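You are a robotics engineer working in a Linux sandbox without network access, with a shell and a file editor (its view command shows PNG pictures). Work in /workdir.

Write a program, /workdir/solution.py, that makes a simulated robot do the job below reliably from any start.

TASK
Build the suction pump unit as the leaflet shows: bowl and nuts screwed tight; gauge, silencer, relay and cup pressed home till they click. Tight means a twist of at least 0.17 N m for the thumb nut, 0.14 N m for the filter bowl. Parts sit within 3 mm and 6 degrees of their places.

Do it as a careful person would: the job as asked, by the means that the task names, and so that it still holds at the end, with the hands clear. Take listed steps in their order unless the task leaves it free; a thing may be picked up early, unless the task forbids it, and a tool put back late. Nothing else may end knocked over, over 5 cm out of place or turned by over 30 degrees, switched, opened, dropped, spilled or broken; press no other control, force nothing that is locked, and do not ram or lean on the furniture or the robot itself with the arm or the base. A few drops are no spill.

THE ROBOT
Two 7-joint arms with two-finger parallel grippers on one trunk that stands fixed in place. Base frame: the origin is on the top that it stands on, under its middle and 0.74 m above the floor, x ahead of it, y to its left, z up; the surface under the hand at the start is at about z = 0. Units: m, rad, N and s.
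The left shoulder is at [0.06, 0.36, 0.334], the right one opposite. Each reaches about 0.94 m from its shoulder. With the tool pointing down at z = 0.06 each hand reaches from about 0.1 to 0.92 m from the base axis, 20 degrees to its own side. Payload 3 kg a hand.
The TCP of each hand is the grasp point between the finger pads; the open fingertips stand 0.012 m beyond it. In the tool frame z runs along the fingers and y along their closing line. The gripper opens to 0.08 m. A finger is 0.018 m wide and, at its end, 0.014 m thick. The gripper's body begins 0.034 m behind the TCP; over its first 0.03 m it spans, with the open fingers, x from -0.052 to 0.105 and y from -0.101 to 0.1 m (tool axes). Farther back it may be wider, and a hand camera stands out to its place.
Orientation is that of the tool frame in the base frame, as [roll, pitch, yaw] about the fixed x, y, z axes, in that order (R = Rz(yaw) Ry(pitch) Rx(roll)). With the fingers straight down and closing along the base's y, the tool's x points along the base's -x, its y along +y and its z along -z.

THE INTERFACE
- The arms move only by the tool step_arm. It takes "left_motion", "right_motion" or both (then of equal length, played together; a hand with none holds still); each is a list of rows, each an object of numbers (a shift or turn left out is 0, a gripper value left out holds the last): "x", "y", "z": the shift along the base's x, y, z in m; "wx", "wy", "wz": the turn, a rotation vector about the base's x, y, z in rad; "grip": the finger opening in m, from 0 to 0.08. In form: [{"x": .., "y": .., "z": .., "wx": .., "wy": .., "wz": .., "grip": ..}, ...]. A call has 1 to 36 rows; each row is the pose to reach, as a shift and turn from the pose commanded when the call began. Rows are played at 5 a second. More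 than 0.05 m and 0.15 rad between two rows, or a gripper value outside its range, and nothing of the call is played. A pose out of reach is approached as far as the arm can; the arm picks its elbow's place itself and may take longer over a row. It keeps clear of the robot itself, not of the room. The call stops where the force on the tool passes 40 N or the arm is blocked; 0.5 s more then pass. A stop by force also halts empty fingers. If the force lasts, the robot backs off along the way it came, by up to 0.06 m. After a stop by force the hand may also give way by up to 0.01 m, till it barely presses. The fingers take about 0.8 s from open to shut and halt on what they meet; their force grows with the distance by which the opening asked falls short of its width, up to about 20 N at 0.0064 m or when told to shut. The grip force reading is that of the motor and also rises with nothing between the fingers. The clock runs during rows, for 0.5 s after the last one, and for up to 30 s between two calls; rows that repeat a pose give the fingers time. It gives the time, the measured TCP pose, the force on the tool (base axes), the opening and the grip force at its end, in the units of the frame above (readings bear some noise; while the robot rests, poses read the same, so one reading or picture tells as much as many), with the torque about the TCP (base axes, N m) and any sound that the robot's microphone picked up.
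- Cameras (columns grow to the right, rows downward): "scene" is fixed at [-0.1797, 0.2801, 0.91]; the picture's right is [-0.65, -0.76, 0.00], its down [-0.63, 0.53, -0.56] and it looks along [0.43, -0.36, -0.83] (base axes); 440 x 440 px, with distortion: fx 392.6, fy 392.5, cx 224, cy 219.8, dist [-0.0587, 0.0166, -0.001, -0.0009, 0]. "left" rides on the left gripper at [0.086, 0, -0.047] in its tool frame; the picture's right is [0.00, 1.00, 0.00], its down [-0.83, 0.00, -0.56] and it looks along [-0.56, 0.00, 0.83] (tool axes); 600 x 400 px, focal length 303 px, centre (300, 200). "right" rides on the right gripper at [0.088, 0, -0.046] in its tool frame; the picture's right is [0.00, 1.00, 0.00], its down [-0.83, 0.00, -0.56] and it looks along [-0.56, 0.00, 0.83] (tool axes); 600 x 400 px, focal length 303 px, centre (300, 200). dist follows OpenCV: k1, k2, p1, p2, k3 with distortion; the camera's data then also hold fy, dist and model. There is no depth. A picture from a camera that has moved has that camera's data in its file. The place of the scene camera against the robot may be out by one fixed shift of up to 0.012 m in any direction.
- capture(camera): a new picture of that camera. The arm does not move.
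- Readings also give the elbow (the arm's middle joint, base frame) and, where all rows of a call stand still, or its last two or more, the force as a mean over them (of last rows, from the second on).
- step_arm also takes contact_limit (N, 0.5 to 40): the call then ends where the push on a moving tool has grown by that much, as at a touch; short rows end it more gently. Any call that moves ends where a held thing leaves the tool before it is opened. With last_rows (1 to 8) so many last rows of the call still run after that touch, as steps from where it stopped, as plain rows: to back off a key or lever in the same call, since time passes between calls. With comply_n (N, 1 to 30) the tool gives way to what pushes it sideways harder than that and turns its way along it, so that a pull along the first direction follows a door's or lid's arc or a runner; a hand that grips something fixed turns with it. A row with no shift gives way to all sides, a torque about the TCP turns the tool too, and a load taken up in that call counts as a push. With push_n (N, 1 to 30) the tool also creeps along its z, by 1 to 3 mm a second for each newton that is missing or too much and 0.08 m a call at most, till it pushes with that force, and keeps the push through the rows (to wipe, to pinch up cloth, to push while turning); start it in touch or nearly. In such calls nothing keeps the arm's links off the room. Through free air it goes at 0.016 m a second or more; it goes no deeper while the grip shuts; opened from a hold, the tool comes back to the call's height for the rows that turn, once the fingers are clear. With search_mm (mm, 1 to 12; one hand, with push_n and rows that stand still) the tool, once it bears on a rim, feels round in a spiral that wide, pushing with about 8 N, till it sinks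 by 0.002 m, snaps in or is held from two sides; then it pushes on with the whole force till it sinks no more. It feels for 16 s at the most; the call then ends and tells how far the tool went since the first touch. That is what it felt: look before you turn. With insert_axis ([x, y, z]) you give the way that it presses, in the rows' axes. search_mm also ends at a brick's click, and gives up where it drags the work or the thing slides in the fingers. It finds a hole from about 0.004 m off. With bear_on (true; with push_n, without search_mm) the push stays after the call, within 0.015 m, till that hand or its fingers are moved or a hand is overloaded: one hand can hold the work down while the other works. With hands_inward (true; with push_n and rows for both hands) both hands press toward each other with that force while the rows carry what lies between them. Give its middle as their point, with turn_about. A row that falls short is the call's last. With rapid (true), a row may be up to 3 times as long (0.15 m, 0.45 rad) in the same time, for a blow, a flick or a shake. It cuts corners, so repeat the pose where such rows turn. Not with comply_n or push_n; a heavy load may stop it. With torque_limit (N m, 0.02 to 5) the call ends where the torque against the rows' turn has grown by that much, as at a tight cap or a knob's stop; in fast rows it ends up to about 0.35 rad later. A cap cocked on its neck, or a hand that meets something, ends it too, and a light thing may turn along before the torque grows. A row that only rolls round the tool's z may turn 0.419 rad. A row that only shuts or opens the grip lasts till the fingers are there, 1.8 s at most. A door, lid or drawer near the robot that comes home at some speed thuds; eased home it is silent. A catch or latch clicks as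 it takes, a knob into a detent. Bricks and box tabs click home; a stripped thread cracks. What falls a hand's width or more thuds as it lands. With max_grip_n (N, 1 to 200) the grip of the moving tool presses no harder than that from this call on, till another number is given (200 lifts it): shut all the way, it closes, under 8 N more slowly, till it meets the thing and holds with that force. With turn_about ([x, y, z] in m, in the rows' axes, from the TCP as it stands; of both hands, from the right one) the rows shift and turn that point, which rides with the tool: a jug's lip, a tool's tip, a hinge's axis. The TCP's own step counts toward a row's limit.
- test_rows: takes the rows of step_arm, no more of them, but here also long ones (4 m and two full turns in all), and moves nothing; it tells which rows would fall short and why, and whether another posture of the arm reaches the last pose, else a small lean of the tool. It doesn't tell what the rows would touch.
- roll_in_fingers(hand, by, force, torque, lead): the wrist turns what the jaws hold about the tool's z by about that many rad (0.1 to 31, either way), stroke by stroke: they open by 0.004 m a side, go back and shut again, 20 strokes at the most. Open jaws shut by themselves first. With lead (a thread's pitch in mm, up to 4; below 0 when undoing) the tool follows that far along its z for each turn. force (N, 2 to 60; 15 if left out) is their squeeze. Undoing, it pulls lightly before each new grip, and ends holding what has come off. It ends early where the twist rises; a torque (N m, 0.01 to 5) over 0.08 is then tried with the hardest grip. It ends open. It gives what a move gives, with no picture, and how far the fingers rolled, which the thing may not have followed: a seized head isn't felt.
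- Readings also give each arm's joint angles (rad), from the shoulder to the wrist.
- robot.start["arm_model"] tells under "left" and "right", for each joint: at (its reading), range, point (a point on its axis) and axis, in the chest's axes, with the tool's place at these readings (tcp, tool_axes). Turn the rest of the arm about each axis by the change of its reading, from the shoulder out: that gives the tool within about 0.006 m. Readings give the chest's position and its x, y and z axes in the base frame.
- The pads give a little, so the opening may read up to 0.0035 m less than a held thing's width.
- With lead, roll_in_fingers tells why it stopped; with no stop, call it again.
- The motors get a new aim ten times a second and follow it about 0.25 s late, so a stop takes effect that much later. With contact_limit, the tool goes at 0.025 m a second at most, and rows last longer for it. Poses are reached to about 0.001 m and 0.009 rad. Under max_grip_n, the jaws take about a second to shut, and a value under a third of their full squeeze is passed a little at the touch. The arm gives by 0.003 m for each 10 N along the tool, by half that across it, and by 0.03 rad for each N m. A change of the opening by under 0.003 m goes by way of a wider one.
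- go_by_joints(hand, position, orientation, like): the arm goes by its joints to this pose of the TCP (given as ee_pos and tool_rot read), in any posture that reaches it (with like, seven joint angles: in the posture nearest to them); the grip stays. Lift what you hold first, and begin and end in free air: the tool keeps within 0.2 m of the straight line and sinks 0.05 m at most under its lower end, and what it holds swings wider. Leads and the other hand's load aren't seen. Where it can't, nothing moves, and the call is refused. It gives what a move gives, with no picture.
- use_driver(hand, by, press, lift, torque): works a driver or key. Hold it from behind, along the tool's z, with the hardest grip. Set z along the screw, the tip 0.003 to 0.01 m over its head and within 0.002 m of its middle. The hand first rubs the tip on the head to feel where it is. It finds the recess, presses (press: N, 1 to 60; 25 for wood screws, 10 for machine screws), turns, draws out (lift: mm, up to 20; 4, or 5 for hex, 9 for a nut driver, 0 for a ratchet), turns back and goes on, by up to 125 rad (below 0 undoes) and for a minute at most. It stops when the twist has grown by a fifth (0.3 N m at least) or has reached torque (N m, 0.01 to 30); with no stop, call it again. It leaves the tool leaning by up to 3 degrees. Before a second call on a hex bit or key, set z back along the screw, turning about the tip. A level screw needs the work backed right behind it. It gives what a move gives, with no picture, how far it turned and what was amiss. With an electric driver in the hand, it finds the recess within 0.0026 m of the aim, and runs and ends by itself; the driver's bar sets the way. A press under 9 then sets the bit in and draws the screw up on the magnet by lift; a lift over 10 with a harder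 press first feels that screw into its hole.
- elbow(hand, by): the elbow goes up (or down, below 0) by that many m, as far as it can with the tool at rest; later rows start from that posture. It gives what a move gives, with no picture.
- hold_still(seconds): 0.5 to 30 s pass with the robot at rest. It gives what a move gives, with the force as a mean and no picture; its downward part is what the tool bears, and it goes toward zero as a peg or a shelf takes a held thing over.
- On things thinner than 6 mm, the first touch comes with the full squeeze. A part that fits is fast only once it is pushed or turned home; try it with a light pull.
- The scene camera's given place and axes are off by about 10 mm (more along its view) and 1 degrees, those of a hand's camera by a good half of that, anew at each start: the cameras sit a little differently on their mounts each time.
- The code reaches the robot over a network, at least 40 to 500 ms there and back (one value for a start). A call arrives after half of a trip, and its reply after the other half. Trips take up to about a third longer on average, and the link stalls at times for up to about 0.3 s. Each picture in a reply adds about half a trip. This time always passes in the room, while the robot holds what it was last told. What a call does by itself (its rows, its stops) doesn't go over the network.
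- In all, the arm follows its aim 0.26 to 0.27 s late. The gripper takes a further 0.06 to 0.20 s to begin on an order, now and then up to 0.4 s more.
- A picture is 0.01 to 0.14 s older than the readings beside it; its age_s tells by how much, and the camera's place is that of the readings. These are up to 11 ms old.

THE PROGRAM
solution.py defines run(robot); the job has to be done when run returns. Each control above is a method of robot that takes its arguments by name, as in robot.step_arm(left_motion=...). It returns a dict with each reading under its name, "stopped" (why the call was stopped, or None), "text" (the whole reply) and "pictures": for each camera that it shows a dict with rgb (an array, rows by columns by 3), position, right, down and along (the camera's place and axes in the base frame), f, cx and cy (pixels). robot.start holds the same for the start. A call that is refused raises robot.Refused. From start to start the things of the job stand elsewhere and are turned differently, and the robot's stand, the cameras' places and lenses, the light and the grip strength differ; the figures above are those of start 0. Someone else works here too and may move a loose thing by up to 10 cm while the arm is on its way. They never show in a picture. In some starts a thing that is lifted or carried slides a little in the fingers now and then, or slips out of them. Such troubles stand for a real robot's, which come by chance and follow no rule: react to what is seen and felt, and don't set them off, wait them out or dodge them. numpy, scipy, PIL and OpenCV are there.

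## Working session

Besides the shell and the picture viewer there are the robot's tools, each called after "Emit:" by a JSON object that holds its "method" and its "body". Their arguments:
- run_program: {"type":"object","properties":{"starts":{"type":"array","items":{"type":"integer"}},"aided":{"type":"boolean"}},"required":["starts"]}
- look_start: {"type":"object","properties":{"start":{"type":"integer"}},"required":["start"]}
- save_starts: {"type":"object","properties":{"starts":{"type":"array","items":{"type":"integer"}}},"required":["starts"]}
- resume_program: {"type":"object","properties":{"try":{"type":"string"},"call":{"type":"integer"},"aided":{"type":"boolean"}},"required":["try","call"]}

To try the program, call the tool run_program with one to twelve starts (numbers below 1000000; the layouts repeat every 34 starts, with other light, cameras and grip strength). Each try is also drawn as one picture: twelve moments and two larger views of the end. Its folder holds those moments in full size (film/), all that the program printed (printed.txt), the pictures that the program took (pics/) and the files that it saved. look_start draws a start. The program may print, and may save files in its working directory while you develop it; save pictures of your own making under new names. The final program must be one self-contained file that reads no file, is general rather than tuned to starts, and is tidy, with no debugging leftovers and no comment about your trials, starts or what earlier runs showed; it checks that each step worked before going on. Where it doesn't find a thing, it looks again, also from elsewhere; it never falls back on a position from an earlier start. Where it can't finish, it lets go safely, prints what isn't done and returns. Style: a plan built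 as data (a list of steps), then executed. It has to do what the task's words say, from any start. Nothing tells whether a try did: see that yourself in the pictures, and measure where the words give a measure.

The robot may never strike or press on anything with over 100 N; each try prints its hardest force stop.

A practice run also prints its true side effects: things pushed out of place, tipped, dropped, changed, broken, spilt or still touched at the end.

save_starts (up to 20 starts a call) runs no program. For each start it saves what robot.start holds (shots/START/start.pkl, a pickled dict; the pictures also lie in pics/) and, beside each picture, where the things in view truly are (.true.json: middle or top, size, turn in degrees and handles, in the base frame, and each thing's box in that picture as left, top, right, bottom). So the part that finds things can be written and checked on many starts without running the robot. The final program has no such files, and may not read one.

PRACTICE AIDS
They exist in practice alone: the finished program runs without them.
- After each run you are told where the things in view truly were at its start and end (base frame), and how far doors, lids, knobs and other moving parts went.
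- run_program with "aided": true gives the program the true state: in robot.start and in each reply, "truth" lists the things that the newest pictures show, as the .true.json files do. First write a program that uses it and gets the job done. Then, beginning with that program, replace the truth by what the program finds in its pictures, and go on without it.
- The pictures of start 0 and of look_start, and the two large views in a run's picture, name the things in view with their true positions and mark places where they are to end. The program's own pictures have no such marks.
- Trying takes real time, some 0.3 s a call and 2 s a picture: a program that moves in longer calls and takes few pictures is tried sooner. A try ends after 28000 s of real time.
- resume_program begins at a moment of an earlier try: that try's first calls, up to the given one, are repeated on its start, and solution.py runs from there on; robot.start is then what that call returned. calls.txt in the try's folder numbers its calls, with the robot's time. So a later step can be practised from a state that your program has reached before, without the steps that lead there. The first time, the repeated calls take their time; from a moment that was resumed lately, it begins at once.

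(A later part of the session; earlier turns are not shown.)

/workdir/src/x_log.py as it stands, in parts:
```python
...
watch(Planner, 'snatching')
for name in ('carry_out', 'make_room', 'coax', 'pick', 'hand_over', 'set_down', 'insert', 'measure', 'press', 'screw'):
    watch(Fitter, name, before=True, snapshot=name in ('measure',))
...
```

```bash
cd /workdir && cat > pat.py <<'E'
import sys
for s in sys.argv[1:]:
    L=[l.split() for l in open(f'keep/{s}/calls.txt') if l[0].isdigit()]
    m={'step_arm':'s','go_by_joints':'g','test_rows':'T','capture':'c'}
    out=''
    for l in L[-200:]:
        if int(l[0])%20==0: out+=f'[{l[0]}]'
        out+=m.get(l[3],'?')
    print(s,out)
E
python3 pat.py 041_start{1035,1036,1041,1043,1032,1042}; cat src_old8/c_arms.py; cat dev.py
```

```text
041_start1035 cgg[60]cgggggggcgcgsggTcTss[80]ssggTssssggggcgcsggg[100]gcgcsgggggcgcsgggggc[120]gcsgggggcgcgcgcsgTcT[140]ssssggTssssggcgcgcgc[160]sgTcTssssggTssssgcgc[180]gcgcgsgggTcTssssgggT[200]ssssggggcgcgcgcggsgg[220]TcTssssgTssssggggcgc[240]sggggggcgcsgggggg
041_start1036 ssscgc[180]gsggTssTssssssssssss[200]ssssssssssssssssssss[220]sscgggcgggcgcsgTcTss[240]sssgcgcgcggcsgTcTsss[260]sggTgcgcsssscgggcgsg[280]gTssTsssssssssssssss[300]sssssssssssssssssscg[320]ggcggcggcsggggggsTcT[340]sssssggggggggggggggg[360]gggggggTssssgg
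041_start1041 gcgcgcgg[460]gcsgggTcTssssgTggcgg[480]gcsssscgcgcgcsgTcTss[500]ssgggggTssggggcgggcg[520]cggcgggcgggcggcggggc[540]ggcgcggcgcggcgggcggg[560]cggcgggcgggcggcgcggc[580]gggcsgsTcTssssssgggg[600]sccTsssssgsggggggscc[620]Tsssssgggggggggggggg[640]ggggggTssssg
041_start1043 Tggg[200]cggcssssscgggcgsggTs[220]sTssssssssssssssssss[240]sssssssssssssssscggg[260]cgcggcggsgggTcTssssg[280]Tgggcggcsssscggggcgs[300]ggTssTssssssssssssss[320]ssssssssssssssssssss[340]cgggcgcgcsgTcTsssssg[360]cgcgcgcsgTcTssssgggg[380]ggggggggggTssssg
041_start1032 ssggTgcgcsssscggg[280]cgsggTssTsssssssssss[300]ssssssssssssssssssss[320]ssscgggcgcggcsggTcTs[340]sssggsTgggcgggcssssc[360]ggcgcggcsgggTcTssssg[380]ggTgggcggggcsssscgcg[400]cgggggcsgggggTcTssss[420]ggTssssggggcgcggsggT[440]cTssssgTgcgcsssscggg[460]gcg
041_start1042 sssss[320]sssssssssssscgggcgcg[340]cggsggTcTsssssgggscc[360]TsssssggsggggsccTsss[380]ssgggggTgcgcsssscggg[400]cgcgcsgggggssgggcgcs[420]ggggsTcTssssssgggggc[440]gcgggcggcsgggsTcTsss[460]ssgTggcggcsssscggcgc[480]gcgcgcgsgggTcTssssgg[500]Tgcgcsssscgggcg
# ---------------------------------------------------------------- the arms' geometry

HANDS = ('right', 'left')
OTHER = {'left': 'right', 'right': 'left'}
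BASES = {'left': np.array([0.06, 0.36, 0.0]), 'right': np.array([0.06, -0.36, 0.0])}
LINKS = [frame(turn(0, twist * QUARTER), (a, 0, 0)) @ shift(0, 0, d) for twist, a, d in (
    (0, 0, 0.334), (-1, 0, 0), (1, 0, 0.316), (1, 0.0825, 0), (-1, -0.0825, 0.384), (1, 0, 0), (1, 0.088, 0))]
TOOL = frame(turn(2, np.pi), (0, 0, 0.207))
# Joint angle = reading * sign + offset.
JOINT_SIGNS = {'left': np.array([-1, 1, -1, -1, -1, -1, -1]), 'right': np.array([1, 1, 1, -1, 1, -1, 1])}
JOINT_OFFSETS = np.array([0, 0, 0, 0, 0, np.pi, 0])

# Balls that cover each link of the right arm: link, x, y, z, radius. The left arm is its mirror image.
BALLS = np.array([
    (0, 0, -75, 0, 57), (0, 0, -20, 0, 60), (0, 0, -15, -70, 62), (0, 0, 0, -120, 60), (0, 0, 0, -170, 60),
    (1, 0, 0, 20, 60), (1, 0, 0, 75, 57), (1, 0, -70, 20, 62), (1, 0, -120, 0, 60), (1, 0, -170, 0, 58),
    (2, 0, 0, -100, 60), (2, 20, 10, -55, 60), (2, 82, 60, 0, 55), (2, 70, 25, -10, 58),
    (3, 0, 0, 20, 57), (3, 0, 0, 60, 55), (3, -50, 40, 20, 60), (3, -82, 95, 0, 60),
    (4, 0, 0, -230, 60), (4, 0, 30, -190, 52), (4, 0, 70, -140, 37), (4, 0, 80, -100, 36), (4, 0, 85, -55, 40),
    (4, 0, 80, 0, 52), (4, 0, 35, 0, 52),
    (5, 0, 0, 5, 52), (5, 45, 10, 0, 52), (5, 88, 40, 0, 50), (5, 88, -15, 0, 48),
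    (6, 0, 0, 75, 48), (6, 0, 65, 82, 27), (6, 0, -65, 88, 20)], float)
BALL_LINKS, BALL_RADII = BALLS[:, 0].astype(int), BALLS[:, 4] * MM
BALL_CENTRES = {'right': BALLS[:, 1:4] * MM, 'left': BALLS[:, 1:4] * MM * np.array([(1, -1, 1), (1, 1, -1)])[BALL_LINKS % 2]}
HAND_BALLS = np.array([(0, y, -64, 42) for y in (-75, -25, 25, 75)] + [
    (92, 0, -54, 26), (50, 0, -75, 22), (-35, 0, -63, 32), (0, 35, -10, 32), (0, -35, -10, 32)]) * MM
# The hand as boxes in the tool frame: x0, x1, y0, y1, z0, z1. A finger's y counts from its pad.
PALM_BOXES = [(-23, 23, -102, 102, -100, -34), (-31, 31, -45, 45, -100, -70), (-52, -20, -19, 19, -83, -42),
              (73, 107, -15, 15, -72, -35), (20, 80, -7, 7, -95, -58)]
FINGER_BOXES = [(-9, 9, 0, 14, -5, 12), (-9, 9, 4, 18, -11, -5), (-10, 10, 9, 22, -18, -11), (-10.5, 10.5, 10, 26, -34, -18)]
WRIST_BOXES = [(-44, 44, -44, 44, -215, -100), (-28, 28, -92, -40, -150, -98), (-20, 20, 40, 85, -135, -100)]
POLE = Thing('pole', Shape(
    Solid(rod(22, 100, 100, at=(-14, 0), sides=8).lower, rod(30, 900, 900, at=(-155, 0), sides=8).lower, 'dark'),
    slab(-210, -70, -90, 90, 780, 1100, 'dark'), rod(54, 0, 45, 'grey', (-8, 0), sides=12),
    rod(48, 45, 80, 'dark', (-8, 0), sides=8), slab(-125, 64, -30, 30, 72, 110, 'dark'), spacing=1))
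FEET = Thing('feet', Shape(*[s for y in (-360, 360) for s in (
    rod(80, 0, 140, 'white', (58, y), flare=62, sides=12),
    slab(-96, 58, y - 96, y + 96, 0, 20), slab(-75, 58, y - 82, y + 82, 20, 95))], spacing=1))
# The robot's controls keep these balls of a hand (x, y, z, radius), and one at each fingertip, off a line in each foot.
GUARDS = np.array([(x, side * y, z, radius) for side in (1, -1) for x, y, z, radius in (
    (109, 12, -69, 97), (95, 11, -52, 99), (-45, 12, -49, 105), (10, 91, -48, 107), (-10, 91, -48, 107),
    (0, 0, -158, 153), (0, 64, -121, 125))]) * MM
FOOT_LINES = np.vstack([np.linspace((0.0655, y, 0.063), (0.0655, y, 0.132), 6) for y in (0.3536, -0.3536)])
RESTS = {hand: np.array([[swivel, -0.6, 0, -2.0, 0, 1.5, 0], [swivel, -0.5, 0, -2.2, 0, 1.7, 0]])
         for hand, swivel in (('left', 0.6), ('right', 0.0))}


def forward(hand, q):
    """The poses of the seven links and of the tool, for one posture or an array of postures."""
    q = np.asarray(q, float)
    pose, poses = shift(BASES[hand]), []
    for k, link in enumerate(LINKS):
        pose = pose @ link @ spin(q[..., k])
        poses.append(pose)
    return np.stack(poses + [pose @ TOOL], -3)


def inverse(hand, pose, q7):
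    """The two postures that reach a tool pose for each angle of the last joint; NaN where there is none."""
    wrist = pose @ inv(TOOL) @ spin(-q7) @ inv(LINKS[6])
    to_shoulder = BASES[hand] + LINKS[0][:3, 3] - wrist[..., :3, 3]
    offset, upper, fore = LINKS[3][0, 3], -LINKS[2][1, 3], LINKS[4][1, 3]
    a, b = np.hypot(upper, offset), np.hypot(fore, offset)
    with np.errstate(invalid='ignore'):
        q4 = (np.arccos((a * a + b * b - norm(to_shoulder) ** 2) / (2 * a * b))
              + np.arctan2(upper, offset) + np.arctan2(fore, offset) - 2 * np.pi)
        in4 = turn(2, -q4) @ [-offset, -upper, 0] - [-offset, fore, 0]
        in6 = np.einsum('...ji,...j->...i', wrist[..., :3, :3], to_shoulder)
        spread = np.arccos(in4[..., 1] / norm(in6[..., :2]))
    postures = []
    for side in (1, -1):
        q6 = (np.arctan2(in6[..., 0], in6[..., 1]) + side * spread + 1) % (2 * np.pi) - 1
        r5 = wrist[..., :3, :3] @ turn(2, -q6) @ turn(0, -QUARTER)
        in5 = np.einsum('...ji,...j->...i', r5, to_shoulder) * np.sign(in4[..., :1])
        q5 = np.arctan2(-in5[..., 1], in5[..., 0])
        r3 = r5 @ turn(2, -q5) @ turn(0, QUARTER) @ turn(2, -q4) @ turn(0, -QUARTER)
        for lean in (1, -1):
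            q1 = np.arctan2(lean * r3[..., 1, 2], lean * r3[..., 0, 2])
            q2 = lean * np.arccos(np.clip(r3[..., 2, 2], -1, 1))
            q3 = np.arctan2(lean * r3[..., 2, 1], -lean * r3[..., 2, 0])
            postures.append(np.stack([q1, q2, q3, q4, q5, q6, q7 + 0 * q1], -1))
    return np.stack(postures, -2)


def follow(hand, q, poses):
    """The postures along a row of tool poses when the joints move as little as they can."""
    q, postures = np.array(q, float), []
    for pose in poses:
        for _ in range(3):
            links = forward(hand, q)
            axes, tool = links[:7, :3, 2], links[7]
            jacobian = np.hstack([np.cross(axes, tool[:3, 3] - links[:7, :3, 3]), axes]).T
            miss = np.r_[pose[:3, 3] - tool[:3, 3], rotvec(pose[:3, :3] @ tool[:3, :3].T)]
            q = q + jacobian.T @ np.linalg.solve(jacobian @ jacobian.T + 1e-4 * np.eye(6), miss)
        postures.append(q if norm(miss[:3]) < 0.003 else q * np.nan)
    return np.array(postures)


def waypoints(hand, start, goal):
    """Postures from start to goal, so close together that the tool keeps near a straight line between them."""
    for pieces in range(int(np.abs(goal - start)[:6].max() / 1.2) + 1, 8):
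        stops = np.linspace(start, goal, 8 * pieces + 1)
        track = forward(hand, stops)[:, 7, :3, 3]
        legs = [track[8 * k:8 * k + 9] for k in range(pieces)]
        if all(norm(leg - np.linspace(leg[0], leg[-1], 9)).max() < 0.12
               and leg[:, 2].min() > leg[[0, -1], 2].min() - 0.03 for leg in legs):
            break
    return stops[::8]


def link_balls(hand, links):
    carriers = links[..., BALL_LINKS, :, :]
    return np.einsum('...bij,bj->...bi', carriers[..., :3, :3], BALL_CENTRES[hand]) + carriers[..., :3, 3]


def hand_boxes(opening, fingers_only=False):
    boxes = [] if fingers_only else list(PALM_BOXES)
    half = opening / 2 / MM
    for x0, x1, y0, y1, z0, z1 in FINGER_BOXES:
        boxes += [(x0, x1, half + y0, half + y1, z0, z1), (x0, x1, -half - y1, -half - y0, z0, z1)]
    return np.array(boxes).reshape(-1, 3, 2) * MM


def box_points(boxes, spacing):
    """Points along the edges of boxes."""
    points = []
    for box in boxes:
        ticks = [np.linspace(low, high, int((high - low) / spacing) + 2) for low, high in box]
        grid = np.stack(np.meshgrid(*ticks), -1).reshape(-1, 3)
        points.append(grid[(grid[:, :, None] == box).any(2).sum(1) >= 2])
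    return np.vstack(points)


@cache
def hand_model(opening):
    boxes = hand_boxes(opening)
    return boxes, box_points(boxes, 0.03)


def box_distance(boxes, points):
    """Signed distance from points to the nearest of some boxes."""
    middles, halves = (a.astype(np.float32)[..., None] for a in (boxes.mean(2), np.diff(boxes)[..., 0] / 2))
    flat, nearest = np.ascontiguousarray(points.reshape(-1, 3).T, np.float32), []
    for at in range(0, flat.shape[1] + 1, 2000):
        beyond = np.abs(flat[:, at:at + 2000] - middles) - halves
        nearest.append((np.sqrt((np.maximum(beyond, 0) ** 2).sum(1)) + np.minimum(beyond.max(1), 0)).min(0))
    return np.hstack(nearest).reshape(points.shape[:-1])


def arm_balls(hand, q):
    """Centres and radii of balls that cover an arm with its hand."""
    links = forward(hand, q)
    return np.vstack([link_balls(hand, links), apply(links[7], HAND_BALLS[:, :3])]), np.r_[BALL_RADII, HAND_BALLS[:, 3]]


class Space:
    """What one arm has to keep clear of: furniture, the things on the table, the other arm and itself.

    Gaps to the robot's own body are counted short, since its controls insist on more room there.
    """

    def __init__(self, hand, limits, furniture, things, other_q, shunned=()):
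        self.hand, self.limits, self.furniture, self.shunned = hand, limits, furniture, shunned
        self.points = np.vstack([t.cloud() for t in things] + [np.full((1, 3), 9.0)]).astype(np.float32)
        self.points = self.points[self.points[:, 2] > 0.002]
        cells = np.unique(np.rint(self.points[self.points[:, 2] > 0.015] / 0.01) @ [1e6, 1e3, 1], return_index=True)[1]
        self.tree = cKDTree(self.points[self.points[:, 2] > 0.015][cells])
        self.balls, self.radii = arm_balls(OTHER[hand], other_q)

    def hand_gap(self, poses, opening, load=None, reach=0.04):
        """The room round the hand, and round a load given as points in the tool frame, at each tool pose."""
        boxes, probes = hand_model(round(opening, 3))
        if load is not None:
            bounds = np.stack([load.min(0), load.max(0)], -1)[None]
            boxes, probes = np.vstack([boxes, bounds]), np.vstack([probes, box_points(bounds, 0.03)])
        probes, back = apply(poses, probes), inv(poses).astype(np.float32)
        low, high = probes.min(1) - reach, probes.max(1) + reach
        guards = np.vstack([GUARDS] + [(0, side * (opening / 2 + 0.007), 0.004, 0.111) for side in (1, -1)])
        guard = (norm(apply(poses, guards[:, :3])[:, :, None] - FOOT_LINES).min(2) - guards[:, 3]).min(1)
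        gap = np.minimum(np.interp(guard, (-0.1, 0.009, 0.02), (-0.101, 0.008, 0.04)),
                         probes[..., 2].min(1)).clip(None, reach)
        for thing in self.furniture + [POLE, FEET]:
            near = (gap > -0.008) & (thing.distance((low + high) / 2) < norm(high - low) / 2)
            if near.any():
                gap[near] = np.minimum(gap[near], thing.distance(probes[near]).min(1) - 0.002)
        near = (norm(self.balls - poses[:, None, :3, 3]) < 0.3).any(0)
        if near.any():
            gap = np.minimum(gap, (box_distance(boxes, apply(back, self.balls[near])) - self.radii[near]).min(1) - 0.025)
        live = np.flatnonzero((low[:, 2] < 0.1) & (gap > -min(reach, 0.008)))
        for part in np.array_split(live, len(live) // 24 + 1) if len(live) else ():
            near = self.points[((self.points > low[part].min(0)) & (self.points < high[part].max(0))).all(1)]
            x, y, z = local = np.swapaxes(back[part, :3, :3] @ near.T + back[part, :3, 3:], 0, 1)
            below = boxes[len(PALM_BOXES):, :, 1].max(0) + reach
            k, point = np.nonzero((z < reach - 0.034) | (z < below[2]) & (np.abs(y) < below[1])
                                  & (np.abs(x) < np.abs(boxes[len(PALM_BOXES):, 0]).max() + reach))
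            np.minimum.at(gap, part[k], box_distance(boxes, local[:, k, point].T))
        return gap

    def arm_gap(self, q):
        """The room round the arm's links in each posture."""
        links = forward(self.hand, q)
        balls = link_balls(self.hand, links)
        free, far, near, inner = BALL_LINKS >= 2, BALL_LINKS >= 4, BALL_LINKS <= 1, BALL_LINKS <= 3
        gaps = [balls[:, free, 2] - BALL_RADII[free],
                self.tree.query(balls[:, far], distance_upper_bound=0.1)[0] - BALL_RADII[far] - 0.003,
                POLE.distance(balls[:, free]) - BALL_RADII[free],
                FEET.distance(balls[:, far]) - BALL_RADII[far] - 0.035,
                (norm(balls[:, :, None] - self.balls) - self.radii).min(2) - BALL_RADII - 0.02 * free,
                (norm(balls[:, far, None] - balls[:, None, near]) - BALL_RADII[near]).min(2) - BALL_RADII[far] - 0.005,
                box_distance(hand_boxes(0.08), apply(inv(links[:, 7]), balls[:, inner])) - BALL_RADII[inner] - 0.015]
        return np.minimum(np.hstack(gaps).min(1), self.furniture_gap(balls))

    def furniture_gap(self, balls):
        free = BALL_LINKS >= 2
        return np.hstack([t.distance(balls[:, free]) - BALL_RADII[free] for t in self.furniture]).min(1)

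    def joint_room(self, q):
        return np.nan_to_num(np.minimum(q - self.limits[0], self.limits[1] - q), nan=-1).min(-1)

    def allows(self, postures):
        return self.joint_room(postures).min() > 0.04 and self.arm_gap(postures).min() > 0.012

    def strain(self, q):
        """How awkward each posture is: twisted, folded, stretched, near a joint's end or like one that was refused."""
        room = np.minimum(q - self.limits[0], self.limits[1] - q)
        tight = np.maximum(0, 1 - room / [0.4, 0.3, 0.4, 0.3, 0.4, 0.4, 0.4])
        twist = q ** 2 @ [0.03, 0, 0.3, 0, 0.15, 0, 0.01]
        refused = sum(5.0 * (np.abs(q - other).max(-1) < 0.3) for other in self.shunned)
        return twist + 2 * (tight ** 2).sum(-1) + 4 * np.maximum(0, q[..., 3] + 0.9) ** 2 + refused

    def stigma(self, poses):
        """The cost of each tool pose for being like one that led to trouble."""
        bad = forward(self.hand, np.reshape(self.shunned, (-1, 7)))[:, 7]
        apart = np.abs(poses[:, None] - bad)[..., :3, :] / [0.2, 0.2, 0.2, 0.015]
        return 4.0 * (apart.max((2, 3)) < 1).sum(1)

    def solutions(self, poses, step=0.1):
        """All postures within the joints' range that reach some tool poses, each with its pose's index."""
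        q7 = np.arange(self.limits[0, 6] + 0.05, self.limits[1, 6] - 0.05, step)
        q = inverse(self.hand, poses[:, None], q7).reshape(len(poses), 4 * len(q7), 7)
        which, k = np.nonzero(self.joint_room(q) > 0.04)
        return which, q[which, k]

    def arm_room(self, poses):
        """The most room that any posture leaves round the links at each tool pose."""
        which, q = self.solutions(poses)
        room = np.full(len(poses), -0.05)
        for at in range(0, len(q), 500):
            np.maximum.at(room, which[at:at + 500], self.arm_gap(q[at:at + 500]))
        return room

    def choices(self, which, q, costs, count, margin=0.012):
        """So many cheap postures with the links in the clear, all unlike each other: cost, pose's index, posture.

        Of those that differ only in the last joint, two are taken.
        """
        costs, kept = costs + self.strain(q), []
        waiting = np.argsort(costs)[:np.isfinite(costs).sum()]
        for _ in range(25):
            if not len(waiting) or len(kept) > count + 3:
                break
            batch, waiting = waiting[:80], waiting[80:]
            gaps = self.arm_gap(q[batch])
            costs[batch] += np.where(gaps > margin, 2 * np.maximum(0, 1 - gaps / 0.05) ** 2, np.inf)
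            batch = batch[np.argsort(costs[batch])[:(gaps > margin).sum()]]
            while len(batch):
                best = q[batch[0]]
                joints = 6 if any(np.abs(best - q[k])[:6].max() < 0.2 for k in kept) else 7
                kept.append(batch[0])
                batch, waiting = (some[np.abs(q[some] - best)[:, :joints].max(1) > 0.2] for some in (batch, waiting))
        return sorted(((costs[k], which[k], q[k]) for k in kept), key=first)[:count]

    def roomier(self, q, opening, load):
        """A posture near q from which the hand can swing off safely: q itself, unless the hand is close to something."""
        steps = 0.05 * unit(lattice((0, 1, -1), (0, 1, -1), (0, 1)))
        poses = shift(np.multiply.outer([0.25, 0.5, 1], steps)) @ forward(self.hand, q)[7]
        gaps = self.hand_gap(poses.reshape(-1, 4, 4), opening, load).reshape(3, -1)
        for k in np.argsort(-gaps.sum(0)) if gaps[0, 0] < 0.015 else ():
            if gaps[2, k] > gaps[0, 0] + 0.004 and gaps[:, k].min() > gaps[0, 0] - 0.001:
                if self.allows(line := follow(self.hand, q, poses[:, k])):
                    return line[-1]
        return q

    def route(self, start, goal, opening, load, trail):
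        """Postures to pass on the way from start to goal, the goal included; None where there is no way.

        Ways grow from both ends: by lifting the hand, by chance, by the posture of rest and back along the arm's trail.
        """
        def slack(q):
            hand = self.hand_gap(forward(self.hand, q)[:, 7], opening, load)
            return np.minimum(hand - 0.03, self.arm_gap(q) - 0.02)

        ends = np.array([start, goal])
        allowed = np.minimum(slack(ends), 0) - 0.002

        def clear(a, b):
            q = np.linspace(a, b, int(np.abs(b - a).max() / 0.05) + 2)
            away = np.abs(q[:, None] - ends).max(2)
            need = np.minimum((allowed + 0.02 * np.maximum(away - 0.3, 0)).min(1), 0)
            return all((slack(q[k::4]) >= need[k::4]).all() for k in (2, 0, 1, 3) if len(q) > k)

        if clear(start, goal):
            return [goal]
        random, trees = np.random.default_rng(len(self.shunned)), [[[start]], [[goal]]]
        lifted = [(side, follow(self.hand, q, shift(np.outer([0.04, 0.08, 0.12], UP)) @ forward(self.hand, q)[7])[-1])
                  for side, q in enumerate(ends)]
        known, chance = [(1, RESTS[self.hand][0])] + [(0, q) for q in trail[::-1]], [(0, None), (1, None)]
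        for side, via in lifted + 8 * chance + known + 50 * chance:
            tree = trees[side]
            if via is None:
                root = tree[random.integers(len(tree))][-1]
                via = (root + random.uniform(0, 0.7) * (ends[1 - side] - root)
                       + random.normal(0, 0.3, 7) - 0.15 * np.eye(7)[1])
            if self.joint_room(via) < 0.06 or self.strain(via) > 5 or slack(via[None])[0] < 0:
                continue
            joined = []
            for paths in (tree, trees[1 - side]):
                nearest = sorted(paths, key=lambda path: 0.3 * len(path) + norm(path[-1] - via))[:2]
                if not (path := next((path for path in nearest if clear(path[-1], via)), None)):
                    break
                joined.append(path)
            if len(joined) == 2:
                way = joined[0] + [via] + joined[1][::-1]
                return (way[::-1] if side else way)[1:]
            tree += [path + [via] for path in joined]
        return None


import os
os.environ["OMP_NUM_THREADS"]=os.environ["OPENBLAS_NUM_THREADS"]="1"
import numpy as np,cv2,glob,json,os,pickle,sys,time,re
np.set_printoptions(precision=3,suppress=True,linewidth=200)
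for f in sorted(glob.glob('/workdir/src/[a-w]*_*.py')): exec(compile(open(f).read(),f,'exec'))
from viz import load,grid
import truth as TR
def draw(view,things,S=2,occ=True,crop=None,gain=1.3,col=(0,255,0),flip=True):
    im=cv2.resize(cv2.convertScaleAbs(view.rgb[...,::-1],alpha=gain),None,fx=S,fy=S,interpolation=cv2.INTER_CUBIC)
    for t in things:
        p=outline(view,t,[o for o in things if o is not t] if occ else (),pitch=4/S)[0]
        for u,v in np.floor(view.project(apply(t.pose,p))*S).astype(int): im[v,u]=col
    if crop is not None:
        u,v=np.clip((view.project(crop[0])*S).astype(int),0,view.size*S);r=int(crop[1])
        im=cv2.copyMakeBorder(im,r,r,r,r,0)[v:v+2*r,u:u+2*r]
    return im[::-1,::-1].copy() if flip else im
def dimfit(build,par,items,reaches,free,prior=2.0,verbose=True):
    """items: list of [Thing, views, dof mask, occluders]"""
    keys=list(free)
    for reach in reaches:
        sh=Shape(*build(par),spacing=1);dsh=[]
        for k in keys:
            e=.01;s=Shape(*build({**par,k:par[k]+e}),spacing=1)
            if len(s.tail)!=len(sh.tail): e=-.01;s=Shape(*build({**par,k:par[k]+e}),spacing=1)
            dsh.append(((s.tail-sh.tail)/e,(s.head-sh.head)/e))
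        N=len(keys)+6*len(items);H=np.zeros((N,N));g=np.zeros(N);E=[]
        for i,(t,vs,mask,occ) in enumerate(items):
            t.shape=sh
            for v in vs:
                m=Match(v,t,reach,occ,2);e=m.edges
                if len(e)<10: continue
                X,sl,miss,w=m.equations(t.pose)
                J=np.zeros((len(X),N));f=(norm(m.points-sh.tail[e])/norm(sh.head-sh.tail)[e])[:,None]
                for j,(a,b) in enumerate(dsh): J[:,j]=(((a[e]*(1-f)+b[e]*f)@t.pose[:3,:3].T)*sl).sum(1)
                o=len(keys)+6*i;J[:,o:o+6]=np.c_[sl,np.cross(X-t.centre,sl)]*mask
                H+=J.T@(J*w[:,None]);g+=J.T@(w*miss);E.append(np.sqrt((w*miss**2).sum()/(w.sum()+1e-9)))
        x=np.linalg.solve(H+np.diag(np.r_[np.full(len(keys),1/prior**2),np.tile([1e4]*3+[5]*3,len(items))]),g)
        for j,k in enumerate(keys): par[k]+=x[j]
        for i,(t,*_) in enumerate(items): t.pose=nudged(t.pose,x[len(keys)+6*i:][:6],t.centre)
    if verbose: print('rms',np.round(np.mean(E),2),{k:round(float(par[k]),2) for k in keys})
    return par
def tpose(t): return frame(turn(2,np.radians(t['yaw'])),np.array(t['centre'])-[0,0,t['size'][2]/2])
def folder(d): return f'/workdir/keep/{d}' if os.path.exists(f'/workdir/keep/{d}') else f'/workdir/runs/{d}'
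def states(d): return load(folder(d)+'/states.pkl')
def stateat(S,n,tag=''): return [s for s in S if s['n']<=n and s['tag'].startswith(tag)][-1]
START0=TR.start(0)
def restore(s):
    class R: start=dict(s['reading'],arm_model=START0['arm_model'],pictures=START0['pictures'])
    b=Bench(Body(R),[x.part for x in PLAN]);b.wall=s['wall']
    F=dict(s['furniture'])
    if 'stand' in F:
        st,pn=Thing('stand',LEAFLET_STAND,F['stand']),Thing('panel',PANEL,F['panel'])
        b.furniture=[st,pn,fence(slab(s['back']/MM,1200,-1400,900,0,1500))];b.screens+=[st,pn];b.cables=[Thing('cables',CABLES,pn.pose)]
    if s['chassis'] is not None: b.chassis=Thing('chassis',CHASSIS,s['chassis'])
    b.boards=[Thing('board',LARGE_BOARD if big else SMALL_BOARD,p) for big,p in s['boards']]
    b.fitted=[Thing(n,KINDS[n].shape,p.copy()) for n,p in s['fitted']]
    b.leads={Thing(n,KINDS[n].shape,p):sc for n,p,sc in s['leads']}
    if s['held']: h,n,p,w=s['held'][:4];b.held=Hold(h,n,Grasp(KINDS[n].shape,p,w),DOWN)
    for h,(c,g) in s['cameras'].items(): b.cameras[h].mount,b.cameras[h].greys=c,list(g)
    b.shunned=s['shunned'];return b
def callviews(d,b,want=None):
    """views by call number"""
    F=sorted([f for f in glob.glob(folder(d)+'/pics/*.png') if not os.path.basename(f).startswith('000')],key=lambda f:int(os.path.basename(f).split('_')[0]))
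    V={}
    for s,f in zip(load(folder(d)+'/shots.pkl'),F):
        if want is None or s['n'] in want:
            p=json.load(open(f[:-4]+'.json'));p['rgb']=cv2.imread(f)[...,::-1].copy()
            v=V[s['n']]=View(p,b.cameras[s['hand']],s['tool'],s['opening'],b.holder() if b.held and b.held.hand!=s['hand'] else ());v.number=s['n'];v.truth=s['truth']
    return V
def true(truth,name,near):
    T=[t for t in truth if t['name']=={'chassis':'pump chassis'}.get(name,name) and 'centre' in t];return min(T,key=lambda t:norm(t['centre']-near)) if T else None
def exam(i):
    """layout i (0..33): folder"""
    return os.path.basename(glob.glob(f'/workdir/keep/0[12][890]_start{i+34}')[0])
def bench_of(i):
    b=restore(load('/workdir/data/layouts.pkl')[i]);b.shunned={h:[] for h in HANDS};return b
def desc(m):
    g=m.grasp;s='%d/%.0f'%(round(np.degrees(g.slant)),g.pose[2,3]*1e3)
    if isinstance(m,Meeting): return f'pass>{s}({m.cost:.1f})'
    return f"{m.hand[0].upper()}{s} t{np.degrees(angle_between(m.tools[0][:3,2],-UP)):.0f}({m.cost:.1f})"
def cases24(tag,count=None):
    for d,s,raw in load('/workdir/data/c24.pkl'):
        if s['tag'].startswith(tag) and (count is None or len(raw)==count):
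            b=restore(s);vs=[]
            for p,h,tool,o,truth in raw:
                vs.append(View(p,b.cameras[h],tool,o,b.holder() if b.held and b.held.hand!=h else ()));vs[-1].truth=truth
            yield d,s,b,vs
def fitter_of(b):
    f=Fitter.__new__(Fitter);f.bench,f.body=b,b.body;f.exits={};return f
```

```bash
cd /workdir && mkdir -p src_coax && cp src/*.py src_coax/ && cp src_old8/[a-w]*_*.py src/ && sed -i "s/'make_room', 'coax', /'make_room', /" src/x_log.py && for v in 6 7; do ls -la src_old$v/h_skills.py; done; ls -la src_old8/h_skills.py keep/030_start252/solution.py keep/035_start443/solution.py; diff <(sed '/^# =====.*development/,$d' keep/030_start252/solution.py) keep/solution_v8.py | grep -v '^---' | cut -c1-170 | head -330
```

```text
-rw-r--r-- 1 agent agent 20319 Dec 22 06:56 src_old6/h_skills.py
-rw-r--r-- 1 agent agent 22287 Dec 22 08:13 src_old7/h_skills.py
-rw-r--r-- 1 agent agent 140149 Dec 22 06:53 keep/030_start252/solution.py
-rw-r--r-- 1 agent agent 145168 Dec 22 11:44 keep/035_start443/solution.py
-rw-r--r-- 1 agent agent  22339 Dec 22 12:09 src_old8/h_skills.py
30a31,34
> # A fit or a search that is left with nothing to work on raises one of the latter two.
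> MISHAPS = Trouble, ValueError, IndexError
> 
> 
313,316c317,321
<                     *[s for x, r in ((-38, 4.7), (40, 3.7)) for s in (rod(r + 6, 8, 28.3, 'wood', (x, 72)), mouth(r, 28.3, (x, 72)))])
< PANEL = Shape(slab(0, 100, 0, 460, 0, 12, 'wood'), slab(1, 74, 17, 83, 12, 62, 'steel'), slab(1, 74, 107, 173, 12, 62, 'steel'),
<               slab(1, 72, 195, 455, 12, 66, 'hole'), rod(19, 62, 78, 'dark', (50, 50)),
<               rod(15.5, 62, 104, 'amber', (50, 140), rims='sharp soft'), spacing=0.008)
>                     *[s for x, r in ((-38, 4.7), (40, 3.7))
>                       for s in (rod(r + 6, 8, 28.3, 'wood', (x, 72)), mouth(r, 28.3, (x, 72)))])
> PANEL = Shape(slab(0, 100, 0, 460, 0, 12, 'wood'), slab(1, 74, 17, 83, 12, 62, 'steel'),
>               slab(1, 74, 107, 173, 12, 62, 'steel'), slab(1, 72, 195, 455, 12, 66, 'hole'),
>               rod(19, 62, 78, 'dark', (50, 50)), rod(15.5, 62, 104, 'amber', (50, 140), rims='sharp soft'), spacing=0.008)
347c352,353
<     marks: the paints that it is spotted by, each with the least and the greatest radius of its patch.
>     marks: the paints that it is spotted by, each with the least and the greatest radius of its patch;
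>         with none for a paint that does not stand out from the table, so that the whole picture is searched.
352a359,360
>     sure: the merit from which close pictures count as showing it; dull parts are mimicked by more things.
>     waist: the height about which it is easily seen end for end when it lies on its side, if there is one.
360a369,370
>     sure: float = 0.25
>     waist: float = 0.0
369c379,380
<         {'dark': (3, 15)}, [(43, 27.8), (43, 27.8, 30), (43, 27.8, 60), (10, 39.8)], (0, 15, 90, 110), 4),
>         {'dark': (3, 15), 'grey': None}, [(43, 27.8), (43, 27.8, 30), (43, 27.8, 60), (10, 39.8)],
>         (0, 15, 100), 4, sure=0.29, waist=10.7),
379c390
<         {'dark': (9, 22)}, [(19, 27.8), (25, 27.8), (6, 27.8)], (0, 20, 70, 90), flips=True),
>         {'dark': (9, 22)}, [(19, 27.8), (25, 27.8), (6, 27.8)], (0, 20, 70, 90), flips=True, sure=0.33),
382c393
<         {'white': (2, 12)}, [(19, 18.8), (25, 18.8), (6, 18.8)], (0, 20, 70, 90), flips=True),
>         {'white': (2, 12)}, [(19, 18.8), (25, 18.8), (6, 18.8)], (0, 20, 70, 90), flips=True, sure=0.3),
391c402
<         {'dark': (4, 24), 'white': (7, 22)}, [(33, 41.6), (5, 7.4)], (0, 20, 38, 55, 72, 90, 160, 180)),
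>         {'dark': (4, 24), 'white': (7, 22)}, [(33, 41.6), (5, 7.4)], (0, 20, 38, 55, 72, 90, 160, 180), sure=0.33),
394c405,406
<               rod(7.8, 16, 40, 'bronze', rims='sharp soft'), rod(7.8, 40, 44, 'bronze', flare=4.9, rims='joined soft'), spacing=0.003),
>               rod(7.8, 16, 40, 'bronze', rims='sharp soft'), rod(7.8, 40, 44, 'bronze', flare=4.9, rims='joined soft'),
>               spacing=0.003),
401c413,414
<               rod(11.9, 17, 20.5, 'sky', flare=7.3, rims='joined sharp'), rod(7.3, 20.5, 28, 'sky', flare=13.5, rims='joined sharp'), spacing=0.003),
>               rod(11.9, 17, 20.5, 'sky', flare=7.3, rims='joined sharp'),
>               rod(7.3, 20.5, 28, 'sky', flare=13.5, rims='joined sharp'), spacing=0.003),
584c597,598
<         gap = np.minimum(np.interp(guard, (-0.1, 0.009, 0.02), (-0.101, 0.008, 0.04)), probes[..., 2].min(1)).clip(None, reach)
>         gap = np.minimum(np.interp(guard, (-0.1, 0.009, 0.02), (-0.101, 0.008, 0.04)),
>                          probes[..., 2].min(1)).clip(None, reach)
611c625
<                 (norm(balls[:, :, None] - self.balls) - self.radii).min(2) - BALL_RADII - 0.02,
>                 (norm(balls[:, :, None] - self.balls) - self.radii).min(2) - BALL_RADII - 0.02 * free,
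614c628,632
<         return np.hstack(gaps + [t.distance(balls[:, free]) - BALL_RADII[free] for t in self.furniture]).min(1)
>         return np.minimum(np.hstack(gaps).min(1), self.furniture_gap(balls))
> 
>     def furniture_gap(self, balls):
>         free = BALL_LINKS >= 2
>         return np.hstack([t.distance(balls[:, free]) - BALL_RADII[free] for t in self.furniture]).min(1)
711c729,730
<                 via = root + random.uniform(0, 0.7) * (ends[1 - side] - root) + random.normal(0, 0.3, 7) - 0.15 * np.eye(7)[1]
>                 via = (root + random.uniform(0, 0.7) * (ends[1 - side] - root)
>                        + random.normal(0, 0.3, 7) - 0.15 * np.eye(7)[1])
923,924c942,943
<     'dial': (0.02, -0.03, 0.09, 0.04, -0.45, 2), 'grey': (0.0, -0.005, 0.05, 0.04, -0.6, 2), 'steel': (-0.01, 0.03, 0.07, 0.06, -0.65, 2),
<     'hole': (0.0, 0.01, 9, 9, -9, -0.4), 'any': (0.0, 0.01, 9, 9, -9, 9)}
>     'dial': (0.02, -0.03, 0.09, 0.04, -0.45, 2), 'grey': (0.0, -0.005, 0.05, 0.04, -0.6, 2),
>     'steel': (-0.01, 0.03, 0.07, 0.06, -0.65, 2), 'hole': (0.0, 0.01, 9, 9, -9, -0.4), 'any': (0.0, 0.01, 9, 9, -9, 9)}
1107a1127,1132
> def tiles(view):
>     """The places in a picture of a grid on the table near the camera."""
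>     spots = lattice(ticks(0.4, 0.05), ticks(0.4, 0.05), [0.02]) + view.eye * [1, 1, 0]
>     return view.project(spots[view.shows(spots, ()) & (norm(spots - view.eye) < 0.45)])
> 
> 
1112c1137
<         uvs = patches(view, paint, *sizes)
>         uvs = patches(view, paint, *sizes) if sizes else tiles(view)
1115c1140
<         slack = 0.04 if kind.shape.radius > 0.05 else 0.012
>         slack = 0.04 if kind.shape.radius > 0.05 else 0.012 if sizes else 0.027
1120c1145
<             for pose in best[scores > 0.12]:
>             for pose in best[scores > (0.12 if sizes else 0.25)]:
1133,1137c1158,1163
<     """A part set flat on its foot on the table or a board, or None if it is far from that."""
<     rot = swing(thing.axis, UP) @ thing.pose[:3, :3]
<     pose = frame(rot, thing.centre - rot @ thing.shape.middle)
<     level = min((0, BOARD_TOP), key=lambda z: abs(z - pose[2, 3]))
<     if angle_between(thing.axis, UP) > 0.3 or abs(level - pose[2, 3]) > 0.004:
>     """A part set flat on the table or a board, on its foot or a plain roller on its side; None if it is far from that."""
>     kind = KINDS[thing.name]
>     axis = unit(thing.axis * [1, 1, 0]) if kind.flips and not kind.sides and abs(thing.axis[2]) < 0.5 else UP
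>     flat = thing.at(about(thing.centre, swing(thing.axis, axis)) @ thing.pose)
>     gap = min((level - flat.bottom for level in (0, BOARD_TOP)), key=abs)
>     if angle_between(thing.axis, axis) > 0.3 or abs(gap) > 0.004:
1139,1140c1165
<     pose[2, 3] = level
<     return thing.at(pose)
>     return flat.at(shift(0, 0, gap) @ flat.pose)
1153,1155c1178,1180
< def study(name, views, centre, occluders=(), reach=0.012):
<     """The pose of a part near a point that some close pictures bear out best, and its merit."""
<     kind = KINDS[name]
> def study(lead, views, occluders=()):
>     """The pose near a lead that some close pictures bear out best for its part: its merit, and the part there."""
>     kind = KINDS[lead.name]
1157,1158c1182,1183
<     poses[:, :3, 3] += centre - apply(poses, [kind.shape.middle])[:, 0]
<     rough = search(kind, views, poses, lattice(*[ticks(reach, 0.004)] * 3), 24)[0]
>     poses[:, :3, 3] += lead.centre - apply(poses, [kind.shape.middle])[:, 0]
>     rough = search(kind, views, poses, lattice(*[ticks(0.012, 0.004)] * 3), 24)[0]
1160,1161c1185,1186
<     for pose in search(kind, views, rough, lattice(*[ticks(0.003, 0.0015)] * 3), 6)[0]:
<         thing = polish(Thing(name, kind.shape, pose), views, FREE, occluders)
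>     for pose in [lead.pose, *search(kind, views, rough, lattice(*[ticks(0.003, 0.0015)] * 3), 6)[0]]:
>         thing = polish(lead.at(pose), views, FREE, occluders)
1167a1193,1196
>     best = max(results, key=first)[1]
>     if kind.waist and 0 < best.axis[2] < 0.5:
>         thing = polish(best.at(best.pose @ about(kind.waist * MM * UP, turn(0, np.pi))), views, FREE, occluders)
>         results.append((1.3 * merit(thing, views), thing))
1220c1249,1250
<     pads = Thing('pads', Shape(*[block(17.5, 9.15, -5.6, 9.23, 'dark', (0, s * (half + 4.575))) for s in (1, -1)]), view.tool)
>     pads = Thing('pads', Shape(*[block(17.5, 9.15, -5.6, 9.23, 'dark', (0, s * (half + 4.575)))
>                                  for s in (1, -1)]), view.tool)
1314a1345,1348
>     def line_to(self, hand, pose):
>         """The postures that the arm will pass if the tool goes straight to a pose."""
>         return follow(hand, self.joints(hand), between(self.pose(hand), pose, [0.33, 0.67, 1]))
> 
1359c1393
< SURE = 0.25
> FAINT = 0.2
1416c1450
<         return self.assembly(without) + [t for t in self.boards + self.cables + self.loose() if t is not without]
>         return [t for t in self.assembly(without) + self.boards + self.cables + self.loose() if t is not without]
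1419c1453,1454
<         walls = [fence(slab(-1000, 1000, -2000, self.wall / MM + 12 * transit, 0, 1500))] + self.furniture + [LOW_ZONE] * transit
>         walls = ([fence(slab(-1000, 1000, -2000, self.wall / MM + 12 * transit, 0, 1500))]
>                  + self.furniture + [LOW_ZONE] * transit)
1428c1463
<     def travel(self, hand, postures, load=None):
>     def travel(self, hand, postures):
1431a1467
>         load = self.held.grasp.load if self.held and self.held.hand == hand else None
1443c1479
<             line = follow(hand, body.joints(hand), between(body.pose(hand), pose, [0.33, 0.67, 1]))
>             line = body.line_to(hand, pose)
1464c1500
<     def park(self, hand):
>     def rest(self, hand):
1468a1505,1512
>     def park(self, hand):
>         """Takes an arm to its rest, and the other one first if that is in the way."""
>         try:
>             self.rest(hand)
>         except Trouble:
>             self.rest(OTHER[hand])
>             self.rest(hand)
> 
1503c1547
<             costs += 3 * np.maximum(0, 0.9 - angle_between(eyes[:, :3, 2], view.pose[:3, 2]))
>             costs += np.interp(angle_between(eyes[:, :3, 2], view.pose[:3, 2]), (0, 0.25, 0.9), (6, 2, 0))
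1539c1583
<         self.park(OTHER[hand])
>         self.rest(OTHER[hand])
1594c1638,1639
<             options = [[locate(leaflet, views, (0.54, y, -1.8), (0.72, y + 0.08, -1.35)) for y in self.wall + ticks(0.2, 0.1) + 0.4],
>             options = [[locate(leaflet, views, (0.54, y, -1.8), (0.72, y + 0.08, -1.35))
>                         for y in self.wall + ticks(0.2, 0.1) + 0.4],
1652c1697
<                 if score > max([0.2] + [self.leads[lead] for lead in rivals]) and not self.in_assembly(thing):
>                 if score > max([FAINT] + [self.leads[lead] for lead in rivals]) and not self.is_fixture(thing):
1655,1657c1700,1703
<     def in_assembly(self, thing):
<         """Whether a supposed part is really a piece of the chassis or one of the parts fitted to it."""
<         return any(t.distance(thing.centre) < (0.015 if t.name == thing.name else 0) for t in self.assembly())
>     def is_fixture(self, thing):
>         """Whether a supposed part is really a piece of the furniture or the chassis, or one of the parts fitted to it."""
>         return (any(t.distance(thing.centre) < (0.015 if t.name == thing.name else 0) for t in self.assembly())
>                 or any(t.distance(thing.cloud()).min() < -0.01 for t in self.screens))
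1660c1706
<         return list(self.unfitted() - Counter(lead.name for lead in self.loose()))
>         return set(self.unfitted() - Counter(lead.name for lead in self.loose() if self.leads[lead] > 2 * FAINT))
1664,1665c1710,1711
<         views = self.look_round(lead.centre, [(0.16, 0.58)] * 2)
<         self.last_seen[lead.name] = lead.centre
>         views, loose, studied, lost = self.look_round(lead.centre, [(0.16, 0.58)] * 2), self.loose(), [], set()
>         self.last_seen.setdefault(lead.name, lead.centre)
1669,1671c1715,1716
<         self.boards = [fit(board, views, (4, 3, 2), FLAT, self.things(board)) if board.distance(lead.centre) < 0.06 else board
<                        for board in self.boards]
<         studied = []
>         self.boards = [fit(board, views, (4, 3, 2), FLAT, self.things(board))
>                        if board.distance(lead.centre) < 0.06 else board for board in self.boards]
1676,1677c1721,1722
<                 score, thing = study(old.name, views, old.centre, occluders)
<                 if score > SURE:
>                 score, thing = study(old, views, occluders)
>                 if score > KINDS[old.name].sure:
1679a1725,1728
>                 elif old in loose + [lead]:
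>                     lost.add(old.name)
>                     self.last_seen.setdefault(old.name, old.centre)
>         self.last_seen.update({thing.name: thing.centre for thing in studied})
1681c1730
<             self.notice(view, set(self.missing() + [lead.name] * (not studied)))
>             self.notice(view, lost | self.missing())
1684,1686c1733,1736
<     def follow_leads(self, name):
<         for _ in range(6):
<             leads = [t for t in self.loose() if t.name == name] or [t for t in self.leads if t.name == name]
>     def follow_leads(self, name, tried):
>         """Examines the two best leads of a kind at places not tried yet, and tells the part if one is borne out."""
>         for _ in range(2):
>             leads = [t for t in self.leads if t.name == name and all(norm(t.centre - spot) > 0.02 for spot in tried)]
1689c1739,1741
<             for thing in self.examine(max(leads, key=self.leads.get)):
>             lead = max([t for t in self.loose() if t in leads] or leads, key=self.leads.get)
>             tried.append(lead.centre)
>             for thing in self.examine(lead):
1697c1749
<         if thing := self.follow_leads(name):
>         if thing := self.follow_leads(name, []):
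1699a1752
>             tried = []
1701,1702c1754,1755
<                 self.notice(view, set(self.missing() + [name]), on_chassis=True)
<                 if thing := self.follow_leads(name):
>                 self.notice(view, self.missing() | {name}, on_chassis=True)
>                 if thing := self.follow_leads(name, tried):
1728a1782,1783
> FOOT_ROOM = 0.15
> MANIFOLD_WIDTH = 0.044
1792c1847,1848
<         if box_distance(boxes, points).min() > 0 and box_distance(boxes[:len(PALM_BOXES)], points).min() > 0.007:
>         deeper = np.vstack([points, points - 0.0015 * UP])
>         if box_distance(boxes, deeper).min() > 0 and box_distance(boxes[:len(PALM_BOXES)], points).min() > 0.007:
1823c1879,1880
<             gaps[live] = np.minimum(gaps[live], space.hand_gap(shift(height * ways[live]) @ tools[live], opening, reach=0.008))
>             gaps[live] = np.minimum(gaps[live],
>                                     space.hand_gap(shift(height * ways[live]) @ tools[live], opening, reach=0.008))
1873a1931,1959
> def foot_room(poses):
>     """How far the nearest site of the chassis is from the robot's feet, at each of some poses."""
>     sites = apply(poses, np.c_[[STUD_A, SOCKET, BARB, VALVE], np.zeros(4)] * MM)
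>     return norm(sites[..., None, :2] - FOOT_LINES[:, :2]).min((-1, -2))
> 
> 
> def roomy_place(bench):
>     """The nearest free pose of the chassis that leaves the hands room between its sites and the robot's feet."""
>     chassis, moves = bench.chassis, lattice(ticks(0.06, 0.005), ticks(0.06, 0.005), ticks(0.4, 0.05))
>     poses = shift(moves * [1, 1, 0]) @ chassis.pose @ spin(moves[:, 2])
>     costs = np.maximum(0, FOOT_ROOM + 0.018 - foot_room(poses)) + 0.3 * norm(moves * [1, 1, 0.08])
>     others = [t for t in bench.things() + bench.furniture if t is not chassis]
>     sole = chassis.shape.cloud[chassis.shape.cloud[:, 2] < MM][::5]
>     free = (pose for pose in poses[np.argsort(costs)[:1500]]
>             if all(t.distance(apply(pose, sole)).min() > 0.004 for t in others))
>     return next(free, chassis.pose)
> 
> 
> def towing(bench, goal):
>     """The best approach to the manifold for drawing the chassis to a goal, or None."""
>     along, side = lattice((-0.07, -0.05, -0.03, 0.03, 0.05), (0, np.pi)).T
>     grips, options = frame(turn(2, side) @ DOWN, np.outer(along, [1, 0, 0]) + [0, PORT[1] * MM, 0.023]), []
>     for hand in HANDS:
>         gaps = bench.space(hand, bench.things(without=bench.chassis)).hand_gap(goal @ grips, MANIFOLD_WIDTH)
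>         options.append(descent(bench.space(hand, bench.things()), None, bench.chassis.pose @ grips, MANIFOLD_WIDTH + 0.01,
>                                CRUISE, 20 * np.abs(along) + pinch(gaps, 0.002)))
>     return cheapest(options)
> 
> 
1937c2023,2024
<         return tools, np.ceil(spans / 0.004) * 0.004, costs + np.abs(aside) / 0.015
>         off_middle = np.abs(height / self.part.shape.middle[2] - 1)
>         return tools, np.ceil(spans / 0.004) * 0.004, costs + np.abs(aside) / 0.015 + 2 * off_middle ** 3
1957c2044,2045
<         heights = [part.shape.middle[2]] + [hold[0] * MM for hold in self.kind.holds[:2]]
>         middle, heights = part.shape.middle[2], [hold[0] * MM for hold in self.kind.holds[:2]]
>         heights = [middle, heights[1], 2 * middle - heights[1]] if self.kind.flips and heights[1:] else [middle, *heights]
1959,1960c2047,2049
<         trials = lattice(heights, heading + DIAL, ticks(1.3, 0.26), (0, 0.25, -0.25), (0.003, 0.007, 0.0093), [0])
<         bounds = np.array([(min(heights), heading, -1.4, -0.5, 0.002, -0.03), (max(heights), heading + 6.5, 1.4, 0.5, 0.0095, 0.03)])
>         brood = lattice(heights, heading + DIAL, ticks(1.3, 0.26), (0, 0.25, -0.25), (0.003, 0.007, 0.0093), [0])
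>         bounds = np.array([(min(heights) - middle / 4, heading, -1.4, -0.5, 0.002, -0.03),
>                            (max(heights) + middle / 4, heading + 6.5, 1.4, 0.5, 0.0095, 0.03)])
1962c2051
<             tools, openings, costs = self.rough_poses(*trials.T)
>             tools, openings, costs = self.rough_poses(*brood.T)
1979,1982c2068,2071
<             niches = np.unique(np.rint(trials[fittest, 1:3] / 0.4), axis=0, return_index=True)[1]
<             trials = trials[np.r_[fittest[:30], fittest[np.sort(niches)[:30]]]].repeat(25, 0)
<             trials += random.normal(0, (0.002, 0.1, 0.08, 0.06, 0.001, 0.005), trials.shape) * random.random((len(trials), 1))
<             trials = np.vstack([trials.clip(*bounds), random.uniform(*bounds, (3000, 6))])
>             niches = np.unique(np.rint(brood[fittest, 1:3] / 0.4), axis=0, return_index=True)[1]
>             brood = brood[np.r_[fittest[:30], fittest[np.sort(niches)[:30]]]].repeat(25, 0)
>             brood += random.normal(0, (0.002, 0.1, 0.08, 0.06, 0.001, 0.005), brood.shape) * random.random((len(brood), 1))
>             brood = np.vstack([brood.clip(*bounds), random.uniform(*bounds, (3000, 6))])
2029c2118,2119
<         prices = [sum(g.cost + HANDOVER_COST for g in tail) + sum((g.slant / 0.52) ** 2 for g in tail[-1:]) for tail in tails]
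>         prices = [sum(g.cost + HANDOVER_COST for g in tail) + sum((g.slant / 0.52) ** 2 for g in tail[-1:])
>                   for tail in tails]
2033c2123,2124
<             starts = [(g.cost + costs.min(), hand, g) for g in every if len(costs := self.pick_poses(g)[1]) for hand in HANDS]
>             starts = [(g.cost + costs.min(), hand, g)
>                       for g in every if len(costs := self.pick_poses(g)[1]) for hand in HANDS]
2065c2156,2157
<             options.append(descent(space, grasp, tools, opening, rise_from(self.seat[2, 3]), pinch(swept, 0.0003), turning=turning))
>             rise = rise_from(tools[0, 2, 3] - 0.02)
>             options.append(descent(space, grasp, tools, opening, rise, pinch(swept, 0.0003), turning=turning))
2140c2232
<             except Trouble:
>             except MISHAPS:
2144a2237,2263
>     def free_chassis(self):
>         """Draws the chassis a little away from a foot of the robot, if the hands have no room at one of its sites."""
>         if foot_room(self.bench.chassis.pose) < FOOT_ROOM:
>             with suppress(*MISHAPS):
>                 self.persist(partial(self.tow, roomy_place(self.bench)))
> 
>     def tow(self, goal):
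>         bench, body = self.bench, self.body
>         if foot_room(goal) < foot_room(bench.chassis.pose) + 0.006 or not (approach := towing(bench, goal)):
>             return
>         hand, tool = approach.hand, self.hover(approach)
>         self.come_down(hand, tool)
>         body.grip(hand, 0)
>         grip = inv(bench.chassis.pose) @ body.pose(hand)
```

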